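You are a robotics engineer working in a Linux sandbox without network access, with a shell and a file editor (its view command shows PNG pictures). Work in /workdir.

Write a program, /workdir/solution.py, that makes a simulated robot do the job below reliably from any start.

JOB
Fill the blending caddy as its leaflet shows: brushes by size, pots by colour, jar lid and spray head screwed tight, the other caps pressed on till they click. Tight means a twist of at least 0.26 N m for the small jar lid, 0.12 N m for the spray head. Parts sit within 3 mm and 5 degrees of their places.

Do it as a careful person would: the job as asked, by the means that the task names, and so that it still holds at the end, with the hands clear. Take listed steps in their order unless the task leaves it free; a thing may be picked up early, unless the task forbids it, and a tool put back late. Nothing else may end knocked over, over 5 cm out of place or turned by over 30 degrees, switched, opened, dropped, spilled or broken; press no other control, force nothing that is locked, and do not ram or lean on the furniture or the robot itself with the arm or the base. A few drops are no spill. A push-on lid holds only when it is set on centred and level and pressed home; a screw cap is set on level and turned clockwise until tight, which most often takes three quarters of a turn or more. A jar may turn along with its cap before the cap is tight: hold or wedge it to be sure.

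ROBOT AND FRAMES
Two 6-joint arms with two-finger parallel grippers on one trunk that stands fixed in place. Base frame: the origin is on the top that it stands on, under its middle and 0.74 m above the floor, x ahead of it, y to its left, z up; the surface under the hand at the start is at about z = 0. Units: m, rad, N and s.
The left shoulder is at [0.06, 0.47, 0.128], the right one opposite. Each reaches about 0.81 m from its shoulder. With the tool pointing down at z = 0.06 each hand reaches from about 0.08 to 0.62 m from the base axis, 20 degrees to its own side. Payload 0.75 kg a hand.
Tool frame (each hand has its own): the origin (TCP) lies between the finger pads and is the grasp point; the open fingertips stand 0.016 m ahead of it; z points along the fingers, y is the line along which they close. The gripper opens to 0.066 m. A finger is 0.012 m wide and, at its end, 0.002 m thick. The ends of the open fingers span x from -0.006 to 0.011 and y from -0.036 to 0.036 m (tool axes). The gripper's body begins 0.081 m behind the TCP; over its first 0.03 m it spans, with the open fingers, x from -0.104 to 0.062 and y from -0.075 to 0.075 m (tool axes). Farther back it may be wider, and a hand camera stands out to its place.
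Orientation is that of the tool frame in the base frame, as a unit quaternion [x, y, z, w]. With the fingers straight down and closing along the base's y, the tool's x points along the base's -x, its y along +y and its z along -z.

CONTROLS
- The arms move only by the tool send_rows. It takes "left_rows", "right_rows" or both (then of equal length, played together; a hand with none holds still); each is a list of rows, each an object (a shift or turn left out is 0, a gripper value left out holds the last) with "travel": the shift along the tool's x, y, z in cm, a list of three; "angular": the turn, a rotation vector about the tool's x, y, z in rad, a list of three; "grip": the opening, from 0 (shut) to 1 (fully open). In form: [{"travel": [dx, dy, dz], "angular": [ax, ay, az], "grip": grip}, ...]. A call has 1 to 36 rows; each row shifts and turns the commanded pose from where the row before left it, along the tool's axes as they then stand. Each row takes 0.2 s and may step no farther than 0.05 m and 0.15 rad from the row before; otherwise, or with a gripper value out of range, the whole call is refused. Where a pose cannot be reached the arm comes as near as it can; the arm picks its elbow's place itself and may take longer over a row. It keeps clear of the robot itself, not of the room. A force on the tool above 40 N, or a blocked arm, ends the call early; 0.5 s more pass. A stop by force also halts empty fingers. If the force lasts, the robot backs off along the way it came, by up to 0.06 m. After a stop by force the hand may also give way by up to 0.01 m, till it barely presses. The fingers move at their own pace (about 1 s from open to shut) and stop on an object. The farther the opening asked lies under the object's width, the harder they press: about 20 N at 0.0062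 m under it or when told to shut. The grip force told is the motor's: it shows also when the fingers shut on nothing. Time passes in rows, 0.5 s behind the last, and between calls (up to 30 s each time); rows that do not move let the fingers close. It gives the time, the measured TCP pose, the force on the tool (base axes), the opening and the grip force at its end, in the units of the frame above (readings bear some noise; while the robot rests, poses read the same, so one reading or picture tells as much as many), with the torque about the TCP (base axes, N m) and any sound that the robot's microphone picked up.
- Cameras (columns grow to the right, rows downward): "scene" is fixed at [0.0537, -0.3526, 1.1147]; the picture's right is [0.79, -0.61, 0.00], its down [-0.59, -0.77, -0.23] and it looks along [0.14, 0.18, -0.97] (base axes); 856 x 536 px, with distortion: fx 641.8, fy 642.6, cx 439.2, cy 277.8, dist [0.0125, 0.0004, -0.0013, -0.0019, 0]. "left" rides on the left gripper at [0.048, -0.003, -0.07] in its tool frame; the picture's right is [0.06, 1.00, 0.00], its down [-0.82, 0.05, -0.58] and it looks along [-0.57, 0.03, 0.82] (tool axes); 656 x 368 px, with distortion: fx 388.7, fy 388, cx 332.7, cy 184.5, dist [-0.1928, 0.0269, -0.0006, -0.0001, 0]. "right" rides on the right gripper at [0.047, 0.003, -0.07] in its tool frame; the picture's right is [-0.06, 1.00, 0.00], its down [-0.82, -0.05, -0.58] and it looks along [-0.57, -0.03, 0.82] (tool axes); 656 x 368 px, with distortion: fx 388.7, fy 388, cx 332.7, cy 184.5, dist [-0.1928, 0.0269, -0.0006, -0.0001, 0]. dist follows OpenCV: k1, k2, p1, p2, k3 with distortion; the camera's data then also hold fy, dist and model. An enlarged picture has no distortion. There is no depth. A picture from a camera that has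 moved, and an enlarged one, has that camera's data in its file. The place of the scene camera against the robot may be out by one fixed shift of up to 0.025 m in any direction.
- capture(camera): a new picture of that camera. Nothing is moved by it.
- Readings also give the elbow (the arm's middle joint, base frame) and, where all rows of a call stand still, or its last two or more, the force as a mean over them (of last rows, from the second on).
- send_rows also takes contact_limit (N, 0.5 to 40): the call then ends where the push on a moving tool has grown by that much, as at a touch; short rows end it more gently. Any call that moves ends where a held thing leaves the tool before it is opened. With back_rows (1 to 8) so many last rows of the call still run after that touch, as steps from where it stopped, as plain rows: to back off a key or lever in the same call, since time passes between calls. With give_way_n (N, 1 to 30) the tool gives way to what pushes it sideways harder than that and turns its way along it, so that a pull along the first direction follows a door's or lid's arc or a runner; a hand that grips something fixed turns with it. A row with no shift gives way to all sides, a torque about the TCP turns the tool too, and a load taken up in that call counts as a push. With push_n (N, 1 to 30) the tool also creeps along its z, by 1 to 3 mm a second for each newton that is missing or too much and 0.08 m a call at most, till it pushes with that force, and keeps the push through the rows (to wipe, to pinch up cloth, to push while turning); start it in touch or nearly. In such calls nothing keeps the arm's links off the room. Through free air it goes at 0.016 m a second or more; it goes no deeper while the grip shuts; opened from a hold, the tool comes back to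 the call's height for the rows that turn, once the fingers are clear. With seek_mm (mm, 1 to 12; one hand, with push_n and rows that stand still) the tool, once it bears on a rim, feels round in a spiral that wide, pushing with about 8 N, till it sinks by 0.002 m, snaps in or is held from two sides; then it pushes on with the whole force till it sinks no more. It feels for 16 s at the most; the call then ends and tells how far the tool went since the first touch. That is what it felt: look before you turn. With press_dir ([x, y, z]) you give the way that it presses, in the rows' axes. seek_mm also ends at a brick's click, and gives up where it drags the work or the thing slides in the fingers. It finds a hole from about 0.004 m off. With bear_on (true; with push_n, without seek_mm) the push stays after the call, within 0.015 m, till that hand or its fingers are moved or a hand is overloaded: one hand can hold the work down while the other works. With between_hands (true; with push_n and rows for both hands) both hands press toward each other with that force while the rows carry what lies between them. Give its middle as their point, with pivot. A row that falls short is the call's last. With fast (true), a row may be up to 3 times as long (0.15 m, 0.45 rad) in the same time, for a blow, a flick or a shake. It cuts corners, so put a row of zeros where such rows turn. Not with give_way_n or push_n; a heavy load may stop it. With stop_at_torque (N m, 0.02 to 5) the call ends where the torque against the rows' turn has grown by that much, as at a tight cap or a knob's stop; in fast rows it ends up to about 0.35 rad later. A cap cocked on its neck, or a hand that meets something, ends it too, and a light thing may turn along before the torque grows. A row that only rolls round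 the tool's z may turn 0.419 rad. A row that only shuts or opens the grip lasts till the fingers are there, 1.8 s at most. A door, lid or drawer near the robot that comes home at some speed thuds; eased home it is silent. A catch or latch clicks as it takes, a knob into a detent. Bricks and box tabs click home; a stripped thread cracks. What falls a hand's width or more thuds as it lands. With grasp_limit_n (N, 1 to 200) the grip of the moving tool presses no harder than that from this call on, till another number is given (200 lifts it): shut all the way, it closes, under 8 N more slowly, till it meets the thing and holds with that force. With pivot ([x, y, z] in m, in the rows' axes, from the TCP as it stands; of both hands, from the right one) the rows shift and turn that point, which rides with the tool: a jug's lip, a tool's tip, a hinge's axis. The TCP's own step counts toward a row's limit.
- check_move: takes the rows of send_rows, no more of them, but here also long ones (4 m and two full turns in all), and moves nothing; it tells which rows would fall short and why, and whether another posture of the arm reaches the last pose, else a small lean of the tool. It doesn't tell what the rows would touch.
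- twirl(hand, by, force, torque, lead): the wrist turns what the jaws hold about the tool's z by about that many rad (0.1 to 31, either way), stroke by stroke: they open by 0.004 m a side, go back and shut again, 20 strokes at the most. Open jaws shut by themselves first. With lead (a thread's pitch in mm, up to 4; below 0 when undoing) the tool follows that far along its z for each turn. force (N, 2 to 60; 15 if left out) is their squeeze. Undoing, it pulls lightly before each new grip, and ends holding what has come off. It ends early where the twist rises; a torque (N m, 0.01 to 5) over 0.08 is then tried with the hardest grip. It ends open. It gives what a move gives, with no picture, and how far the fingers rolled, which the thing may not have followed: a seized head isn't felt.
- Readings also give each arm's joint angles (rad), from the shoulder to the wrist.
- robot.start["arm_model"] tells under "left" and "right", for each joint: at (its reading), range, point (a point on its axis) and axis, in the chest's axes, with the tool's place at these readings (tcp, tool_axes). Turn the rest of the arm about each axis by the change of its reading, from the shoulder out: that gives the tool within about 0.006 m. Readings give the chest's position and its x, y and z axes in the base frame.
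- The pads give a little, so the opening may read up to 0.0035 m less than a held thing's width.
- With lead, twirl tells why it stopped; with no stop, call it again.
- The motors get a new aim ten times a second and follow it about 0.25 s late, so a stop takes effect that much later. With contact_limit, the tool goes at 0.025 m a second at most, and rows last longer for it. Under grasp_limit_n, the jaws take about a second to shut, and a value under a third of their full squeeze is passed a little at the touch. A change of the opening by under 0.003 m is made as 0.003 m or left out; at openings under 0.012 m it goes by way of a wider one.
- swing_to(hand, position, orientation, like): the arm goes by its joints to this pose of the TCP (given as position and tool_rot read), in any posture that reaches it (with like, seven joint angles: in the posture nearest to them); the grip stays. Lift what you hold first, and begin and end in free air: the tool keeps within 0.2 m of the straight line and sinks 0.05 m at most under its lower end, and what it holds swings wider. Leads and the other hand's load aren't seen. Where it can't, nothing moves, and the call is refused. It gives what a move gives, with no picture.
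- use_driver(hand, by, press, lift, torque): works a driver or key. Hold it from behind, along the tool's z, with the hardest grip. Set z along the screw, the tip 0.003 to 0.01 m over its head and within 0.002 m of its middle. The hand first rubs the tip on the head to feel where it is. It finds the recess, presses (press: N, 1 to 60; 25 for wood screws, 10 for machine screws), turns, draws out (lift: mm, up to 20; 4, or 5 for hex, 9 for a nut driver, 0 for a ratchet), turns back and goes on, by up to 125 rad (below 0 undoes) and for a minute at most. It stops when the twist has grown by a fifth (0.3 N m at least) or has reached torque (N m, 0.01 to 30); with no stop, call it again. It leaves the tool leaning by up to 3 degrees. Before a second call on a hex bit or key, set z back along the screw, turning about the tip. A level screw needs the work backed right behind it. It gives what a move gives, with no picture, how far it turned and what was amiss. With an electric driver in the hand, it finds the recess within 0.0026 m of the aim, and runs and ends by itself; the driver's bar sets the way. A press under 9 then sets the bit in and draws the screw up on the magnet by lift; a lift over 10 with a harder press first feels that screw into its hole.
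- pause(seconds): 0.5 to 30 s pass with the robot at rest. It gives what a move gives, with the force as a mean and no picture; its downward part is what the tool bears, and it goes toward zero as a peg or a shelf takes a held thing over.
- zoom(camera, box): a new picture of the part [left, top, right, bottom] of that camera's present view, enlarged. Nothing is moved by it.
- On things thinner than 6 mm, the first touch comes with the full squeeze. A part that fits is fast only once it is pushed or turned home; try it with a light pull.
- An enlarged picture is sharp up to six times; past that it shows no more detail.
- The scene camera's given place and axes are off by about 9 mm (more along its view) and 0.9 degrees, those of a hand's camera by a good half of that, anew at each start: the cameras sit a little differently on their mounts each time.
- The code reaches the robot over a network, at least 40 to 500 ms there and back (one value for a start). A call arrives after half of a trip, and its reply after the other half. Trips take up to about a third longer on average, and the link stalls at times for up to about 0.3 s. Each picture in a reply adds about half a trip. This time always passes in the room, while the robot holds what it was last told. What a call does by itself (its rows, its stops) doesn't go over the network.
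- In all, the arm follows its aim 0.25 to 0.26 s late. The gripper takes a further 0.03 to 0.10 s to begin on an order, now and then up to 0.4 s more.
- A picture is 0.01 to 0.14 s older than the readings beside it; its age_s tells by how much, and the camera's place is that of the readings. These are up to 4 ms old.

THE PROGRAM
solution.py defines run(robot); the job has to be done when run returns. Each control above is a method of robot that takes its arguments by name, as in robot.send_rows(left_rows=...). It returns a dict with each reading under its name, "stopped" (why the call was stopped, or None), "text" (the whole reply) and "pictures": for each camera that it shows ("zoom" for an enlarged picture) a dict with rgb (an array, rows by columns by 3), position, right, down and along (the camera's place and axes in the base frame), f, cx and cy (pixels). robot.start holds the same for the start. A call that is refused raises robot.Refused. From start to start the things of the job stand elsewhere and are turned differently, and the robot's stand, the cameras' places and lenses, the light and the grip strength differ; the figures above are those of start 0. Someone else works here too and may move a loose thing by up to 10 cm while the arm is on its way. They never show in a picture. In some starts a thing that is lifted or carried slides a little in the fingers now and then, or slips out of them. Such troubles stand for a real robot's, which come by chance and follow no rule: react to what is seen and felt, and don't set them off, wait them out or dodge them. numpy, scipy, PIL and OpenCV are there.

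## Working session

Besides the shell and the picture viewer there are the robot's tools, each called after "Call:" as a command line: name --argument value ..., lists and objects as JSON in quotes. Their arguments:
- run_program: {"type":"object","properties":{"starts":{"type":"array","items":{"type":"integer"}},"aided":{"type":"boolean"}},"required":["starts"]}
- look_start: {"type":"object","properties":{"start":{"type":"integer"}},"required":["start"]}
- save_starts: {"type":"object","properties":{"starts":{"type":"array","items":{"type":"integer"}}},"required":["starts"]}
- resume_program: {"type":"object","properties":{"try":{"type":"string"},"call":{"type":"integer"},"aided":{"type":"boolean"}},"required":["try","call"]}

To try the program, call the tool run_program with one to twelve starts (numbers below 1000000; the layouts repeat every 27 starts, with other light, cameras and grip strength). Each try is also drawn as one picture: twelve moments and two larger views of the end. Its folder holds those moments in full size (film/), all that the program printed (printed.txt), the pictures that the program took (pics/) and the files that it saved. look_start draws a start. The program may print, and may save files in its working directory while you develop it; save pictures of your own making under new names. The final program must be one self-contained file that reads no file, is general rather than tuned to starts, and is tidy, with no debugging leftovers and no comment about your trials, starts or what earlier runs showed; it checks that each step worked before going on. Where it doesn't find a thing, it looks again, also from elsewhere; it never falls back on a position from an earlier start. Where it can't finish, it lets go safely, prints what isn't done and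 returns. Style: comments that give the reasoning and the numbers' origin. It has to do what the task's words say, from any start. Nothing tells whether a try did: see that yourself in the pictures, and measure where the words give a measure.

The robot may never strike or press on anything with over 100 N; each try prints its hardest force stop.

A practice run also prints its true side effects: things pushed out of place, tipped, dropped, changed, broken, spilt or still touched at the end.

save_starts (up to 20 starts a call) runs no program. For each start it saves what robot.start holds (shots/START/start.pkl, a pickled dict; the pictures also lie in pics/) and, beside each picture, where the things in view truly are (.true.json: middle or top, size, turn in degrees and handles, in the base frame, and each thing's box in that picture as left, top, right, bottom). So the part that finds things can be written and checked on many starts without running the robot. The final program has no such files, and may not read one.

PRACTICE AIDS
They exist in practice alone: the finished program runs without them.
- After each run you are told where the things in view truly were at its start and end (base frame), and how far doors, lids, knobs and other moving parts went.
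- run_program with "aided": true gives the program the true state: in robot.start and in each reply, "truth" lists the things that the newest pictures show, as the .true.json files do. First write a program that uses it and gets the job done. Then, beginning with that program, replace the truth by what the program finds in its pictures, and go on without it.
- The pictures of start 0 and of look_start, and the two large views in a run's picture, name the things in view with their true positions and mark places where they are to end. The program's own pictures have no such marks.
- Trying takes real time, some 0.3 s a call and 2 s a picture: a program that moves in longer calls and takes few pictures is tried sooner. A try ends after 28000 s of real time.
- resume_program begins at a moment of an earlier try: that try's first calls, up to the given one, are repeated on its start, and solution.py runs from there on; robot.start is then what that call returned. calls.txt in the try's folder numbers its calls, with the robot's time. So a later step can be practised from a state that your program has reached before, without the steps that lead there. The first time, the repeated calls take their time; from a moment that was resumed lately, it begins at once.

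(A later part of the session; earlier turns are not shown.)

```bash
cd /workdir; sed -n 98,106p src/40_shapes.py; echo ...; sed -n 178,188p src/40_shapes.py; echo ...; sed -n 284,293p src/40_shapes.py; echo ...; sed -n 334,429p src/40_shapes.py
```

```text
    """A round part along its z.

    outline lists radius and height from the bottom up, and for a flattened part its half thickness
    along y. rings are the circles that show on it, or in it through a mouth of some radius. grips
    lists its kinds of holds: tool poses, and its width there. Its colour shows between the heights tinted, or else on its top.
    """

    spins = np.arange(24) * 15 * DEG    # turns about its z that change nothing
    rests = np.eye(4)[None]             # the poses in which it can be left on the table
...
                                     for tilt in range(7, 20, 2) for side in circle(36)])

    def __init__(self, handle, neck, head, long):
        outline = [(2, 0), (3, 3), (handle, 57), (handle, 110), (neck, 152, min(neck, 0.85 * handle)),
                   (0.96 * head, 173, 3.5), (0.96 * head, 188, 3), (head, long, 1.5)]
        # Held on the round part of the handle, between the two rails of its rack.
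        grips = holds([112], [-75, -65, -55, 55, 65, 75], np.arange(0, 180, 10))
        super().__init__(outline, [(2, 0), (3, 3), (neck, 152), (0.96 * head, 188), (head, long)], [(grips, 2 * handle)], 3,
                         tinted=(40, 140))
        self.patches.append(self.wall_patch(190, long - 2))
        self.doubles = np.vstack([shift(np.arange(-45, 46, 3)[:, None] * MM * Z) @ about(self.top / 2 * Z, turn(1, flip))
...
    def __init__(self):
        # Only the holes tell where it lies along its length, so they get most of the points.
        self.outline = Edges([ring_edge([x, 0, self.top], radius, 0, 2 * MM) for x, radius in self.HOLES]
                             + frame_edges(self.HALF[0], 16.8 * MM, self.top, 7 * MM))
        self.bulk = [Solid(shift(self.HALF * Z), self.HALF)]
        # It is held near its middle, unless that is hemmed in.
        self.holds, self.rescues = (
            [(np.vstack([turn(2, half) @ shift(x * MM * X) @ rim_holds([0, -15, 15, -30, 30]) for half in (0, np.pi) for x in xs]), 34 * MM)]
            for xs in ((0, -20, 20, -40, 40, -55, 55), (-80, 80, -105, 105, -125, 125)))

...
UPRIGHT = [0, -10, 10, -20, 20, -30, 30, -40, 40]
ANY_WAY = UPRIGHT + [-50, 50, -60, 60, -70, 70, -80, 80]
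ACROSS = [-90, 90, -100, 100, -110, 110, -120, 120, -130, 130]
CADDY, BRIDGE, BLOCK, LEAFLET = Caddy(), Bridge(), Block(), Leaflet()
POT = Vessel([(19, 0), (19, 43.8)], [(19, 0), (19, 11.6), (19, 32.4), (19, 43.8), (17.65, 43.8)],
             [(holds([31], UPRIGHT), 38)], tinted=(16, 28))
POT.patches.append(end_patch(17 * MM, POT.top))
POT_LID = Turned([(21.45, 0), (21.45, 11.3)], [(21.45, 0), (21.4, 11.3)], [(rim_holds(UPRIGHT[:7]), 43), (rim_holds(ANY_WAY[7:11]), 43)])
JAR_LID = Turned([(23.6, 0), (23.6, 12.8)], [(23.6, 0), (23.6, 12.8)], [(rim_holds(UPRIGHT[:7]), 47.2), (rim_holds(ANY_WAY[7:11]), 47.2)])
CUP = Vessel([(23.5, 0), (28, 66)], [(23.5, 0), (22.2, 3), (28, 66), (26.5, 66)], [(holds([52], UPRIGHT), 54.5)],
             mouth=26.2, tinted=(20, 60))
# The jar's thin wall gives by up to 5 mm in the grip, so its width there is entered 1.5 mm short.
JAR = Jar([(24, 0), (24, 43), (21, 49.5), (21, 62)], [(24, 0), (22.4, 2), *((24, z) for z in Jar.LABEL), (21, 62), (19.6, 62)],
          [(holds([35], UPRIGHT), 46.5)], mouth=19.3, tinted=(5, 42))
BOTTLE = Vessel([(18, 0), (18, 48.3), (10.1, 58), (10.1, 73.7)], [(18, 0), (16.9, 2), (18, 48.3), (10.1, 73.7), (8.9, 73.7)],
                [(holds([39], UPRIGHT), 36)], mouth=8.6, tinted=(10, 45))
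# The spray head's frame lies at the lower rim of its collar, with the dip tube below it.
SPRAY_HEAD = Turned([(1.85, -48), (1.85, 0), (13.7, 0), (13.7, 19.7), (8.6, 19.7), (8.6, 31), (7.5, 31), (7.5, 47.8)],
                    [(1.85, -48), (13.7, 0), (13.7, 19.7), (8.6, 31), (7, 47.8)],
                    [(holds([11], ANY_WAY), 27.4), (holds([11], ACROSS), 27.4), (holds([41], ANY_WAY[9:] + ACROSS[:4]), 15),
                     (holds([-36], ANY_WAY[-2:] + ACROSS), 3.7)], 1.5, tinted=(2, 45))
OVERCAP = Turned([(10.8, 0), (10.7, 32)], [(10.8, 0), (10.7, 32)],
                 [(holds([19], ANY_WAY), 21.5), (holds([16], ACROSS), 21.5)], 1.5, tinted=(4, 28))
VESSELS = POT, CUP, JAR, BOTTLE
CAPPED = {JAR_LID: Capped(JAR, JAR_LID, 53.4), SPRAY_HEAD: Capped(BOTTLE, SPRAY_HEAD, 57)}
# The spray head lies on the edges of its collar and its top, which tilts it by 13 degrees.
COMPASS = turn(2, np.arange(8) * 135 * DEG)
SPRAY_HEAD.rests = COMPASS @ shift(17.8 * MM * Z) @ turn(1, 103 * DEG)
SPRAY_HEAD.attitudes = yaws(6) @ SPRAY_HEAD.rests[0]
OVERCAP.rests = np.vstack([OVERCAP.rests, COMPASS @ shift([-16 * MM, 0, 11 * MM]) @ turn(1, 90 * DEG)])
OVERCAP.patches += [end_patch(9 * MM, 0, -1), end_patch(9 * MM, OVERCAP.top)]
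OVERCAP.doubles = about(OVERCAP.top / 2 * Z, turn(0, [0, np.pi]))
OVERCAP.attitudes = np.vstack([OVERCAP.attitudes, yaws(8, 180) @ OVERCAP.rests[1]])
# Radius of the handle, half widths at the ferrule and at the bristles, and length.
BRUSHES = {'black': Brush(8.7, 13.1, 25.8, 225), 'red': Brush(7.8, 10, 20, 219.5), 'blue': Brush(6.8, 6.6, 12.8, 213.5),
           'green': Brush(5.9, 4.9, 9.7, 211.5), 'white': Brush(5.1, 4.3, 6.4, 209)}


# The colours of each part's patches, as the logarithms of red, green and blue over those of the
# bare table. They are medians of many pictures, and vary by about 0.1 in brightness, 0.03 in hue.
BRISTLES, WOOD = (-0.36, -0.68, -1.15), (-0.04, -0.19, -0.36)
CLIPPED = 250    # from this value on, a picture no longer tells how bright something is
COLOURS = {
    'block': [(0.04, -0.07, -0.22)], 'bridge': [(-0.71, -0.92, -1.03)], 'cup': [(-0.1, -0.2, -0.8)],
    'black brush': [(-1.48, -1.45, -1.32), BRISTLES], 'red brush': [(-0.35, -1.31, -1.23), BRISTLES],
    'blue brush': [(-1.43, -1.27, -0.51), BRISTLES], 'green brush': [(-1.23, -0.8, -0.92), BRISTLES],
    'white brush': [(-0.07, -0.06, 0.03), BRISTLES], 'jar': [(-0.14, -0.13, -0.08)], 'bottle': [(-0.62, -0.42, -0.08)],
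    'jar lid': [(-1.25, -1.19, -0.99)], 'spray head': [(0.03, 0.04, 0.12)],
    'overcap': [(0.05, -0.38, -1.02), (-0.9, -1.6, -2.6), (-0.4, -0.85, -1.3)],
    'purple pot': [(-1.05, -1.35, -0.65), (-0.62, -1.01, -0.06)], 'blue pot': [(-1.5, -1.2, -0.38), (-1.12, -0.66, 0.21)],
    'teal pot': [(-1.2, -0.5, -0.4), (-0.73, 0.07, 0.18)], 'white pot': [(-0.3, -0.32, -0.29), (0.21, 0.25, 0.32)],
    'purple lid': [(-0.61, -0.89, -0.08)], 'blue lid': [(-0.79, -0.5, 0.25)],
    'teal lid': [(-0.75, -0.01, 0.13)], 'white lid': [(0.21, 0.23, 0.31)]}


class Part:
    """A part and its seat in the caddy's frame. gates are the heights over the seat at which it
    has to pass into a hole or over a rim. Once in, it comes to rest no higher than rest."""

    def __init__(self, name, shape, place=(0, 0), height=0, gates=(), rest=3.5, vessel=None, tight=0, snaps=False, bar=0.2):
        self.name, self.shape, self.colours = name, shape, np.array(COLOURS[name])
        self.seat = shift([place[0], place[1], height])
        self.gates, self.rest = np.array(gates) * MM, rest * MM
        self.vessel = vessel    # the name of what it still has to be screwed on
        self.tight = tight      # the twist that it still has to be given (N m)
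        self.snaps = snaps      # whether it still has to click
        self.pose = None        # where it was last, unless it is in a hand
        self.lost = True        # whether it has to be looked for
        self.seated = False
        self.askew = False      # whether it leans or is turned too far in its seat
        self.bar = bar          # the merit that a close look has to find for it to count as there

    def solids(self):
        return [] if self.pose is None else [solid.at(self.pose) for solid in self.shape.bulk]

    def join(self, vessel):
        """Once its thread has taken, a cap and its vessel are one part."""
        self.name, self.shape, self.vessel = 'closed ' + vessel.name, CAPPED[self.shape], None
        self.colours = np.vstack([self.colours, vessel.colours])
        self.seat, self.gates, self.rest = vessel.seat, vessel.gates, vessel.rest


def leaflet_parts():
    """All parts, in the order of the leaflet's steps."""
    holes, floor = CADDY.HOLES, CADDY.FLOOR
    colours = ['purple', 'blue', 'teal', 'white']
    parts = [Part('bridge', BRIDGE, CADDY.POSTS.mean(0), CADDY.SHOULDER, [15.5], bar=0.3)]
    parts += [Part(colour + ' brush', shape, holes[colour + ' brush'], floor, [72, 13.6], 7)
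              for colour, shape in BRUSHES.items()]
    parts += [Part(name, shape, holes[name], floor, [13.6]) for name, shape in (('cup', CUP), ('jar', JAR), ('bottle', BOTTLE))]
    parts += [Part('jar lid', JAR_LID, holes['jar'], 65.4 * MM, [8.6], 5.5, 'jar', 0.26),
              Part('spray head', SPRAY_HEAD, holes['bottle'], 69 * MM, [65, 17], 11, 'bottle', 0.12),
              Part('overcap', OVERCAP, holes['bottle'], 90.6 * MM, [26, 11], 5.5, snaps=True)]
    parts += [Part(colour + ' pot', POT, holes[colour + ' pot'], floor, [13.6]) for colour in colours]
    parts += [Part(colour + ' lid', POT_LID, holes[colour + ' pot'], 47.3 * MM, [8.7], 5.5, snaps=True) for colour in colours]
    return {part.name: part for part in parts}
```

```bash
cd /workdir; sed -n 90,97p src/50_space.py; echo ...; sed -n 112,118p src/50_space.py; echo ...; sed -n 20,27p src/65_relief.py; echo ...; sed -n 106,111p src/65_relief.py; echo ...; sed -n 45,49p src/70_cell.py; echo ...; sed -n 196,203p src/70_cell.py; echo ...; sed -n 106,113p src/80_hands.py; echo ...; sed -n 158,164p src/80_hands.py; echo ...; sed -n 244,272p src/80_hands.py
```

```text
        for index, solid in enumerate(self.solids):
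            near = np.flatnonzero(np.all((high > solid.low) & (low < solid.high), 1))
            if len(near):
                reach = self.radii[:, None] + FAR
                which, ball = np.nonzero(np.all((balls[near] + reach > solid.low) & (balls[near] - reach < solid.high), 2))
                apart = np.full((len(near), len(self.radii)), FAR)
                apart[which, ball] = solid.distance(balls[near[which], ball]) - self.radii[ball]
                gaps[near, index] = apart.min(1)
...
        if not self.arm.in_range(goal):
            raise Trouble(f'the {self.arm.name} arm cannot reach there')
        # A joint may have come to rest a little beyond the range that is planned in.
        start = np.clip(start, JOINT_LOW + self.arm.offsets + 1.01 * JOINT_RESERVE, JOINT_HIGH + self.arm.offsets - 1.01 * JOINT_RESERVE)
        ends = np.array([start, goal])
        end_places, end_gaps = self.arm.tool_at(ends)[:, :3, 3], self.gaps(ends)
        # Only what an end all but touches may be passed closer than 3 mm.
...
            cosine, sine, seen = edge_directions(image, seen, 0.6)
            weight = np.maximum(1 - (length(fine.cells - view.eye[:2]) / reach) ** 2, 0) * 0.3 / view.eye[2]
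            sheet = cv2.GaussianBlur((np.dstack([cosine, sine, seen]) * weight[..., None]).astype(np.float32), (0, 0), 1)
            j, i, columns, rows = cv2.boundingRect(np.uint8(sheet[..., 2] > 0))
            if rows:
                self.sheets.append((view.eye, fine.cells[i, j].copy(), np.int16(sheet[i:i + rows, j:j + columns] * self.ONE)))

    def fused(self, height):
...

def resting_freedom(shape, pose):
    """The frame and the spread for fitting a thing that rests on something."""
    tilt = 0.002 if pose[2, 2] > 0.99 else 0.02
    return shift(spot(pose, (shape.bottom + shape.top) / 2 * Z)), [tilt, tilt, 1.5 * MM / shape.reach, 3 * MM, 3 * MM, 1.2 * MM]

...
    def things(self, *without):
        """The caddy and the parts that stand or lie somewhere."""
        solids = [solid.at(self.caddy) for solid in CADDY.bulk] if CADDY not in without else []
        return solids + [solid for part in (self.block, *self.parts.values()) if part not in without for solid in part.solids()]

...
        an error of theirs. So its first picture is taken again, and all is repeated if the two disagree."""
        for _ in range(3):
            first = self.circle_caddy()
            before = first.pose @ self.sightings[0].caddy
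            fits = [sight_caddy(view, before, 0.012) for view in self.tour(first.arm, [first.arm.true_angles(first.readings)])]
            if all(fit is not None and length((fit.pose - before)[:2, 3]) < 5 * MM for fit in fits):
                return
            print('Trouble: the caddy has been moved.')
...
            sight = 1.5 * (abs(rows / arm.lens.size[1] - 0.5) < 0.45) - 0.5 * cameras[:, 2, 2]
            if part.shape in (*VESSELS, JAR_LID):
                take = take * np.where(length(cameras[:, None, :2, 3]) < 0.04, 0.8, 1)
            merit = (take[:, :, None] + worth[:, None] + sight[:, None, None] - 0.3 * span(here[:, :, None, 0], arm.angles)
                     - 0.8 * span(here[:, :, None, 2], there[:, None, :, 2]))
            merit = np.where((take[:, :, None] > 0) & (worth[:, None] > 0), merit, 0)
            for which, first, second in zip(*np.unravel_index(np.argsort(-merit, None)[:3], merit.shape)):
                if merit[which, first, second] > 0:
...
                with self.imagined({**self.later(part), part: stop}):
                    onward = self.plan(part, self.takes(part, True), self.seat_of(part))
                if onward is not None:
                    lacking = np.maximum([min(EASY, move.take) - move.leave, EASY - onward.take, 0.5 - onward.ease], 0).sum()
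                    found.append((lacking, move, stop))
                    if not lacking:
                        return move, stop
...
        best = np.minimum(self.space(arm).room(arm.angles_for(ends)), 0.008).argmax()
        arm.follow(arm.line(shift(lift - 0.02 * unit(lift)) @ arm.tool, ends[best]), speed=0.6)

    def sight_held(self, arm, view):
        """Measure how a part sits in the fingers. It may have slid or swung, but not toward a finger.
        It tells the share of its edges that were found."""
        shape = arm.held.shape
        if shape is OVERCAP:
            shape = Squeezed(shape, min((arm.opening + 0.5 * MM) / arm.hold.width, 1))
        slides, swings = np.arange(-9, 10, 1.5) * MM, np.arange(-24, 25, 2) * (1.8 if shape is BRIDGE else 1) * DEG
        pad, spread = view.tool @ shift(PAD), np.r_[np.minimum([0.015, 0.025, 0.015], MM / arm.held.shape.reach), MM, 0.4 * MM, MM]
        fit = fit_around([view], shape, view.tool @ arm.first_grasp, pad, grid([0], swings, [0], slides, [0], slides), spread)
        # Against a like background the search may miss what the last picture showed clearly.
        last = Fit([view], shape, view.tool @ arm.grasp, spread, (4, 3, 2), frame=pad)
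        if last.count > fit.count + 2 and last.share > fit.share + 0.05:
            fit = last
        arm.grasp = inverse(view.tool) @ fit.pose
        return fit.share

    def sight_caddy(self, view, bar):
        """The caddy as seen from where the hand is, which also takes out what calibration left.
        A picture that shows little of it is good for this place only."""
        fit = Fit([view], CADDY, self.caddy, [1e-4, 1e-4, 0.004, 1.2 * MM, 1.2 * MM, 0.4 * MM], (6, 4, 3, 2),
                  self.things(CADDY) + view.arm.cargo(), shift(view.tool[:3, 3] * [1, 1, 0]))
        if len(fit.hits) > 30 and fit.share < bar:
            raise Trouble('the caddy is not where it was')
        if fit.count > 35:
            self.move_caddy(fit.pose)
        return fit.pose if fit.count > 15 else self.caddy
```

```bash
cd /workdir; cat src/90_job.py
```

```text
# ------------------------------------------------------------------------------------------------
# Seating parts, pressing caps on and screwing them tight
# ------------------------------------------------------------------------------------------------

# Where to try next, around the aim, if a part has landed on a rim. Holes are 1 mm wider than parts.
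NUDGES = np.vstack([1.3 * MM * circle(4)[[0, 2, 1, 3]], 2.6 * MM * circle(8)[[1, 5, 3, 7]]])
# The way of a collar onto a neck whose rim it has landed on: aside and up from there (mm) and its
# tilt (deg). Tipped, one side of it goes down beside the neck, is drawn against it and stood up.
HOOK = np.array([(0, 4, 0), (4.5, 3, 12), (4.5, 1, 12), (4.5, -0.5, 12), (4.5, -2, 12), (2.5, -2, 12), (0.5, -2, 12),
                 (-1.5, -2, 12), (-3.5, -2, 12), (-3.5, -1.5, 8.4), (-3.5, -1.5, 4.8), (-3.5, -1.5, 1.2),
                 (-3.5, -1.5, -2.4), (-3.5, -3.5, -2.4), (0, -4, 0)])
FOOT_HOLD = 4 * MM * Z     # the TCP on a vessel's axis when the fingertips reach 20 mm up from its foot
ROLL = 130 * DEG           # one stroke of the wrist


class Unscrewed(Trouble):
    """A cap has come up without its vessel."""


def downward(force):
    return np.r_[-force * Z, 0, 0, 0]


def clicked(arm):
    return 'snap' in arm.heard or 'click' in arm.heard


class Fitter(Hands):

    def aim(self, arm, seat):
        """One picture shows the held part and the caddy. It gives the tool pose for a seat in it."""
        view, before = self.picture(arm), arm.grasp
        if self.sight_held(arm, view) < arm.held.bar or swung(before, arm.grasp):
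            raise Trouble(f'the {arm.held.name} does not sit in the fingers as it should')
        return self.tool_for(arm, self.sight_caddy(view, min(1.5 * arm.held.bar, 0.3)) @ seat)

    def press(self, arm, tool):
        """Push a cap down, harder and harder, till it clicks. That takes 8 to 12 N if it is centred."""
        for force in (8, 13, 18):
            if not clicked(arm):
                arm.guide(shift((arm.tool - tool)[2, 3] * Z) @ tool, touching=True, load=downward(force))
        arm.guide(shift((arm.tool - tool)[2, 3] * Z) @ tool, touching=True)
        arm.held.snaps = not clicked(arm)

    def settle(self, arm, tool, touch):
        """Lower the held part till it rests, and tell whether it is in."""
        part = arm.held
        height = self.descend(arm, tool, touch)
        if height == DEEPEST:
            raise Trouble(f'the {part.name} comes to rest on nothing')
        if part.snaps and height < part.gates[-1] + 3 * MM:
            self.press(arm, tool)
            return not part.snaps
        return height < part.rest

    def tap(self, arm, tool, rim):
        """Lift the held part off a rim and set it down again at a new aim."""
        for pose in (shift((arm.tool - tool)[:3, 3] * [1, 1, 0]) @ tool, tool):
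            arm.guide(shift((rim + 5 * MM) * Z) @ pose)
        return self.settle(arm, tool, rim + MM)

    def hook(self, arm, tool, rim):
        """Work the spray head's collar over the neck, from a side on which there is room to tip it."""
        base, sides = shift(rim * Z) @ tool, circle(8)[:, None]
        aside, up, tilt = HOOK.T[..., None]
        lips = (base @ arm.grasp)[:3, 3] + 10.5 * MM * sides    # the collar's inner radius
        tilts = twist(tilt * DEG * np.dstack([np.cross(Z, sides), 0 * sides]))
        ways = shift((aside * sides + up * Z) * MM) @ about(lips, tilts) @ base
        space = Space(arm, self.obstacles(arm, self.parts[arm.held.vessel]), arm.opening)
        room = space.room(arm.angles_for(ways)).min(1)
        way = ways[np.argmax(np.minimum(room, 6 * MM) + self.random.uniform(0, 2 * MM, len(room)))]
        if room.max() > 0:
            arm.follow(arm.line(*way[:2]), speed=0.5, free=False)
            for pose, angle in zip(way[2:], tilt[2:, 0]):
                arm.guide(pose, touching=angle < 6)
        return self.settle(arm, tool, rim)

    def work_in(self, arm, tool):
        """Get the held part off the rim that it has landed on, and in. It tells whether that worked."""
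        part, rim = arm.held, (arm.tool - tool)[2, 3]
        if not 0 < rim < part.gates[0] + 4 * MM:
            return False
        if rim < part.gates[-1] + 4 * MM and part.shape is SPRAY_HEAD:
            return any(self.hook(arm, shift(nudge) @ tool, rim) for nudge in (0 * Z, 0 * Z, *NUDGES[:4]))
        if rim < part.gates[-1] + 4 * MM and (part.snaps or part.vessel):
            # Feeling round for the way in overshoots about as far as it had to go.
            arm.seek()
            tool = shift((arm.tool - tool)[:3, 3] * [0.5, 0.5, 0]) @ tool
            return self.settle(arm, tool, (arm.tool - tool)[2, 3])
        # Anything taller than a cap would swing in the fingers under that much force.
        return any(self.tap(arm, shift(nudge) @ tool, rim) for nudge in NUDGES)

    def insert(self, arm, seat):
        """Lower the held part through its gates. If it does not go in, raise it and aim afresh."""
        part, arm.heard = arm.held, ''
        doubt = 5 * MM if isinstance(part.shape, Brush) else MM    # how well its lower end is known
        for _ in range(3):
            tool = self.aim(arm, seat)
            if self.settle(arm, tool, part.gates[0] + doubt) or self.work_in(arm, tool):
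                return
            arm.follow(arm.line(shift((part.gates[0] + LIFT) * Z) @ tool), speed=0.5)
        raise Trouble(f'the {part.name} does not go in')

    def put_down(self, arm, stop):
        if not self.over_seat(arm.held, stop):
            return super().put_down(arm, stop)
        seat = inverse(self.caddy) @ stop
        self.carry(arm, stop)
        self.insert(arm, seat)
        self.release(arm, self.caddy @ seat)

    def run_down(self, arm):
        """Turn a cap clockwise on a vessel in its well, pressing lightly, stroke by stroke."""
        cap, base = arm.held, arm.tool
        centre, middle = (base @ arm.grasp)[:3, 3], 24
        turns = np.arange(-middle, middle + 1) * 5 * DEG
        angles = arm.angles_for(about(centre, turn(2, turns)) @ base)
        opening = arm.hold.width + 10 * MM
        free = Space(arm, self.obstacles(arm, self.parts[cap.vessel]), opening).room(angles) > 4 * MM
        smooth = abs(np.diff(angles, axis=0)).max(1) < 0.3
        first = middle + int(np.cumprod(free[middle + 1:] & smooth[middle:]).sum())
        last = middle - int(np.cumprod(free[middle - 1::-1] & smooth[middle - 1::-1]).sum())
        if first - last < 4:
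            raise Trouble(f'there is no room to turn the {cap.name}')
        at, turned, sunk = middle, 0, 0
        thread = max(centre[2] - self.seat_of(cap)[2, 3], 0)    # if the hand sinks more, it has slid down the cap

        def poses(indices):
            return shift(sunk * Z) @ about(centre, turn(2, turns[indices])) @ base

        # By 330 degrees the thread has surely taken, and the vessel begins to turn along.
        while turned < 330 * DEG:
            if at > last:
                arm.follow(arm.line(*poses(np.arange(at, last - 1, -1))), speed=0.5, free=False, load=downward(7))
                turned, sunk = turned + turns[at] - turns[last], np.clip((arm.tool - base)[2, 3], -thread, 0)
                arm.guide(poses(last), touching=True)
            at = first if turned < 330 * DEG else middle
            arm.grip(opening)
            arm.follow(arm.line(*poses(np.arange(last, at + 1))))
            arm.guide(poses(at))
            arm.guide(poses(at))
            arm.grip(0)
            if not arm.holds_its_width():
                raise Trouble(f'the fingers lost the {cap.name}')

    @contextlib.contextmanager
    def joined(self, arm):
        """Take the held cap and its vessel for one part. If the other hand then finds no vessel
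        under the cap, the thread has not taken, and they are two again."""
        cap, hold, grasp, origin = arm.held, arm.hold, arm.grasp, arm.origin
        if not cap.vessel:
            yield
            return
        vessel, apart, lower = self.parts[cap.vessel], dict(vars(cap)), shift(-CAPPED[cap.shape].height * Z)
        cap.join(vessel)
        arm.hold, arm.origin, vessel.pose = hold.at(inverse(lower) @ hold.pose), vessel.pose, None
        arm.first_grasp = arm.grasp = grasp @ lower
        try:
            yield
        except Unscrewed:
            vars(cap).update(apart)
            arm.hold, arm.first_grasp, arm.grasp, arm.origin = hold, grasp, grasp, origin
            vessel.pose, vessel.lost, vessel.seated = self.seat_of(vessel), True, False
            raise

    def meeting(self, arm, helper):
        """Postures in which one hand holds a vessel about level and the other is ready to take its foot."""
        side = np.sign(helper.shoulder[1, 3])
        x, y, z, yaw, tilt, spin = grid([0.3, 0.36, 0.42], [-0.04, 0.04], [0.26, 0.33], [-20, 0, 20],
                                        [80, 90, 100], np.arange(12) * 30).T
        vessels = shift(np.c_[x, y, z]) @ turn(2, yaw * DEG) @ turn(0, side * tilt * DEG) @ turn(2, spin * DEG)
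        holding = arm.angles_for(vessels @ inverse(arm.grasp))
        # The helper's wrist rolls round the vessel's axis, so any roll will do to begin with.
        ready = solve_angles(inverse(helper.base) @ vessels @ shift(FOOT_HOLD - BACK_OFF * Z))
        ready[:, 5] = -ROLL / 2
        with self.imagined(parked=helper):
            room = self.space(arm).room(holding)
        with self.imagined(parked=arm):
            stroke = ready[:, None] + np.linspace(0, ROLL, 5)[:, None] * np.eye(6)[5]
            room = np.minimum(room, self.space(helper, FULL_OPENING).room(stroke).min(1))
        merit = np.where(room > 0.015, arm.ease(holding) + helper.ease(ready) + np.minimum(ready[:, 4], 0.8)
                         - 0.5 * span(holding, arm.angles), -9)
        best = merit.argmax()
        if merit[best] == -9:
            raise Trouble('there is no room for the hands to meet')
        return holding[best], ready[best]

    def sight_foot(self, helper, vessel, pose):
        """The two arms disagree by up to 5 mm, so the helper looks for itself."""
        fit = Fit([self.picture(helper)], vessel.shape, pose, [0.004, 0.004, 1e-4, 3 * MM, 3 * MM, 2 * MM],
                  (25, 14, 9, 5, 3, 2))
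        return fit.pose if fit.share > 0.4 else pose

    def centre_on_foot(self, helper, pose):
        """Put the open fingers round the foot of a vessel, along its axis."""
        now = helper.tool
        tool = shift(spot(pose, FOOT_HOLD) - now[:3, 3]) @ about(now[:3, 3], swing(now[:3, 2], pose[:3, 2])) @ now
        tool = tool @ shift(-MM * X)    # a little toward the middle of the pads
        if length((tool - now)[:3, 3]) > 0.02:
            helper.follow(helper.line(tool @ shift(-0.03 * Z), tool @ shift(-6 * MM * Z)), speed=0.7)
            helper.guide(tool @ shift(-3 * MM * Z))
        helper.guide(tool)
        helper.guide(tool)

    def twist_tight(self, arm, helper):
        """Roll the held vessel against its cap in steps. It tells the greatest lasting twist.

        The moment read includes the wrist's friction, which is measured with open fingers first.
        A running thread bumps every 30 degrees, by up to 0.15 N m. So a twist counts in full only if
        it lasts that long, and for less if it is read just twice or once.
        """
        vessel, lasting = arm.held, [0]
        pose = self.sight_foot(helper, vessel, arm.tool @ arm.grasp)
        helper.hold = Hold(helper, None, vessel.shape.foot, FULL_OPENING)
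        self.centre_on_foot(helper, pose)
        for _ in range(6):
            pose = self.sight_foot(helper, vessel, pose)
            self.centre_on_foot(helper, pose)
            friction = np.mean([helper.roll(0.06) for _ in range(3)][1:])
            helper.grip(0)
            if not helper.holds_its_width():
                raise (Unscrewed if helper.opening < 6 * MM else Trouble)(f'the {helper.name} hand found no foot to hold')
            twists, done = [0, 0], False
            while helper.readings[5] < ROLL / 2 and not done:
                twists.append(helper.roll(0.13) - friction)
                lasting.append(max(np.median(twists[-4:]), min(twists[-2:]) - 0.05, twists[-1] - 0.2))
                # From about 0.15 N m over the twist asked, the cap rolls out of the other hand.
                done = lasting[-1] > vessel.tight + 0.09 or np.sum(np.array(lasting) > vessel.tight + 0.04) > 5
            helper.roll(-0.03)
            if done:
                break
            helper.grip(FULL_OPENING)
            helper.roll(-ROLL / 2 - helper.readings[5])
        self.back_off(helper)
        return max(lasting)

    def tighten(self, arm):
        """A vessel turns along in its well long before its cap is tight. So it is lifted out by
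        the cap, the other hand takes its foot and twists it tight, and it is put back."""
        helper, vessel = self.other(arm), arm.held
        arm.follow(arm.line(shift((CADDY.TOP - CADDY.FLOOR + LIFT) * Z) @ arm.tool), speed=0.5)
        with self.joined(arm):
            self.sight_held(arm, self.picture(arm))
            holding, ready = self.meeting(arm, helper)
            self.go(arm, holding)
            self.go(helper, ready, FULL_OPENING)
            reached = self.twist_tight(arm, helper)
            if reached < 1.2 * vessel.tight:    # the twist read is up to a fifth too high
                raise Trouble(f'the {vessel.name} does not get tight')
        print(f'The {vessel.name} is tight: {reached:.2f} N m.')
        vessel.tight = 0
        self.park(helper)
        self.carry(arm, self.seat_of(vessel))
        self.insert(arm, vessel.seat)


# ------------------------------------------------------------------------------------------------
# The job
# ------------------------------------------------------------------------------------------------

ATTEMPTS = 12    # with each part; they cost only time
# A picture tells how a brush's top is off to 0.6 mm and 0.5 degrees. Its middle is half as far off.
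LEANING, TURNED = 3.5 * MM, 3.5 * DEG


class Job(Fitter):

    def is_home(self, part):
        """Whether a part is done with and in its seat. The seats leave no more play than the 3 mm and
        5 degrees allowed, so the limits only have to tell inside from outside, whatever a picture misses."""
        off = inverse(self.seat_of(part)) @ part.pose
        facing = np.cos(heading(off[:3, 0]) - part.shape.spins).max()
        return (not part.tight and not part.snaps and length(off[:3, 3]) < 7 * MM
                and min(off[2, 2], facing) > np.cos(8 * DEG))

    def seen_seated(self, views, part, bar):
        """Measure a part that has been left in its seat, and tell whether it is still there."""
        fit = Fit(views, part.shape, part.pose, [0.025, 0.025, 0.003, 2 * MM, 2 * MM, MM], (12, 8, 5, 3, 2),
                  self.things(part), part.pose @ shift(part.shape.top / 3 * Z))
        if len(fit.hits) < 10 * len(views):    # it is all but hidden
            return True
        part.pose = fit.pose
        return merit_of(fit, views, part, 0.9) > bar and self.is_home(part)

    def install(self, part):
        """Bring a part into its seat, make it fast, and look whether it stays there."""
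        if not self.is_home(part):
            arm = self.fetch(part)
            # What is taken in its seat isn't pulled out: a cap may be half fast.
            if not self.over_seat(part, arm.origin):
                self.lift(arm)
                self.carry(arm, self.seat_of(part))
            self.insert(arm, part.seat)
            if part.vessel:
                self.run_down(arm)
            if part.tight:
                self.tighten(arm)
            self.release(arm, self.seat_of(part))
            if not self.seen_seated([self.picture(arm)], part, part.bar):
                raise Trouble(f'the {part.name} is not seen in its seat')
        part.seated = True

    def stage(self, part):
        """The brushes will stand 0.2 m high. What they would cut off is moved out beforehand."""
        with self.imagined(self.later(part)):
            late = self.best_take(part)
        if len(part.shape.rests) and late < EASY and self.best_take(part) > late + 0.3:
            self.relay(part, *self.plan_relay(part))

    def recover(self, skip):
        """After trouble, find out what the hands hold, and free them."""
        for arm in self.arms:
            if arm.hold is not None:
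                arm.take_hold()
            if arm.held is not None and not arm.holds_its_width():
                part, pose, arm.held = arm.held, arm.tool @ arm.grasp, None
                part.pose = pose if self.over_seat(part, pose) else shift(arm.tool[:3, 3] * [1, 1, 0]) @ part.shape.attitudes[0]
            if arm.held is None and arm.hold is not None:
                self.back_off(arm)
        for arm in self.arms:
            if arm.held is not None:
                with contextlib.suppress(Trouble):
                    self.lift(arm)
                self.park(self.other(arm))
                self.set_aside(arm, skip)

    def free_hands(self):
        for skip in range(4):
            try:
                return self.recover(skip)
            except self.mishaps as trouble:
                print(f'Trouble: {trouble}.')
        for arm in self.arms:
            if arm.held is not None:
                self.let_down(arm)

    def attempt(self, step, part):
        """Try a step with a part, and tell whether it went without trouble. After trouble, neither
        the part nor the caddy is taken to be where it was."""
        try:
            if self.jostled:
                self.find_caddy()
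            if part.lost:
                before = part.pose
                self.search(part)
                if before is not None and length((part.pose - before)[:3, 3]) < 6 * MM:
                    part.bar *= 0.7    # a poor look may have raised a false alarm, and must not do so for ever
            step(part)
            return True
        except self.mishaps as trouble:
            print(f'Trouble: {trouble}.')
            self.jostled = part.lost = True
            self.free_hands()
            return False

    def to_do(self, parts=None):
        return [part for part in parts or self.parts.values() if not part.seated]

    def prepare(self):
        """Find everything, and clear the way."""
        self.calibrate()
        self.take_stock()
        self.jostled = True    # that took minutes, in which someone may have moved the caddy
        for part in sorted(self.to_do(), key=lambda part: not part.lost):
            any(self.attempt(self.stage, part) for _ in range(3))

    def fill(self, parts=None):
        """Install all parts, or some, in the leaflet's order."""
        attempts = collections.Counter()
        while self.to_do(parts):
            part = self.to_do(parts)[0]
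            if attempts[part] == ATTEMPTS:
                raise Trouble(f'{ATTEMPTS} attempts with the {part.name} have failed')
            attempts[part] += 1
            self.attempt(self.install, part)

    def sight_brush(self, part):
        """Measure from above how a brush leans and is turned in its seat, which no side view tells well enough."""
        for _ in range(3):
            with contextlib.suppress(Trouble):
                top = spot(self.seat_of(part), part.shape.top * Z)
                view = self.look_down_on(top)
                seat = self.sight_caddy(view, 0) @ part.seat
                merit, angle, end = bristle_end(self.close_up(view, top, part.shape.radius + 0.014), part.shape, top)
                if merit > 0.25:
                    lean, spin = spot(inverse(seat), end) * [1, 1, 0], wrapped(2 * (angle - heading(seat[:3, 0]))) / 2
                    part.pose = self.seat_of(part) @ part.shape.leaning(lean) @ turn(2, spin)
                    part.askew = bool(length(lean) > LEANING or abs(spin) > TURNED)
                    return
                self.find_caddy()
        part.askew = False
        print(f'Not checked: the bristles of the {part.name} are not made out.')

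    def pinch_for(self, part):
        """A hold on a brush in its seat whose fingers close along the way that it leans. Between
        its neighbours that may only be had from above, on its flats, which also undoes a turn."""
        seat, shape, choices = self.seat_of(part), part.shape, []
        off = inverse(seat) @ part.pose
        lean = unit(spot(off, shape.top * Z) * [1, 1, 0])
        for arm in self.arms:
            on_flats, on_handle = Hold(arm, *shape.flats, 2 * GAPS[0], 0.4), Hold(arm, *shape.holds[0], GAPS[0])
            for hold in (on_flats, on_handle)[:1 if abs(heading(off[:3, 0])) > TURNED else 2]:
                merit = self.access(part, hold, seat)[0]
                merit += (merit > 2.5) * 8 * abs(hold.pose[:, None, :3, 1] @ lean) + self.random.uniform(0, 0.2, merit.shape)
                which, spin = np.unravel_index(merit.argmax(), merit.shape)
                choices.append((merit.max(), hold.at(turn(2, shape.spins[spin]) @ hold.pose[which])))
        merit, hold = max(choices, key=lambda choice: choice[0])
        return hold if merit > 0 else None

    def stand_up(self, part):
        """Shut the fingers gently where a brush would stand upright, and open them again. The hand
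        keeps still meanwhile: with the brush in it, it would push the bridge against the others."""
        hold, seat, leaning = self.pinch_for(part), self.seat_of(part), part.pose
        if hold is None:
            return
        self.face(part, hold, seat)
        arm, tool, pad = hold.arm, seat @ hold.pose, spot(hold.pose, PAD)
        way = spot(seat, pad) - spot(leaning, pad)
        way += 0.6 * MM * unit(way)    # in toppling, it has pushed its tip about that far the other way
        self.close_in(arm, shift(spot(part.pose, pad) - spot(seat, pad) + (way @ tool[:3, 1]) * tool[:3, 1]) @ tool)
        arm.grip(0, 7)
        part.pose = seat
        self.back_off(arm)

    def straighten(self, brushes):
        """A brush stands on its tip, with play there and in the bridge. So it may topple as far as that
        allows, again and again, and standing one up may upset the next. It may also have rolled."""
        for rounds_left in reversed(range(12)):
            for part in brushes:
                self.sight_brush(part)
                if part.askew and rounds_left:
                    part.seated = self.attempt(self.stand_up, part)
                    self.fill(brushes)
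            if not any(part.askew for part in brushes):
                return

    def look_again(self):
        """Later work may have knocked a part out of its seat."""
        self.find_caddy()
        parts = [part for part in self.parts.values() if part.pose is not None]
        views = self.look_round(parts, 6)
        for part in parts:
            part.seated = self.seen_seated(views, part, 0.1)
            part.lost = not part.seated

    def withdraw(self):
        """Leave both hands empty and clear."""
        with contextlib.suppress(*self.mishaps):
            self.free_hands()
        for arm in self.arms:
            with contextlib.suppress(*self.mishaps):
                self.park(arm)


def run(robot):
    job = Job(robot)
    brushes = [part for part in job.parts.values() if isinstance(part.shape, Brush)]
    try:
        job.prepare()
        job.fill([job.parts['bridge'], *brushes])
        job.straighten(brushes)
        for _ in range(3):
            job.fill()
            job.straighten(brushes)
            job.look_again()
            if not job.to_do():
                break
    except job.mishaps as trouble:
        print(f'Giving up: {trouble}.')
    job.withdraw()
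    missing = [part.name + ' (askew)' * part.askew for part in job.parts.values() if part.askew or not part.seated]
    print('Not done: ' + ', '.join(missing) + '.' if missing else 'The caddy is filled.')
```

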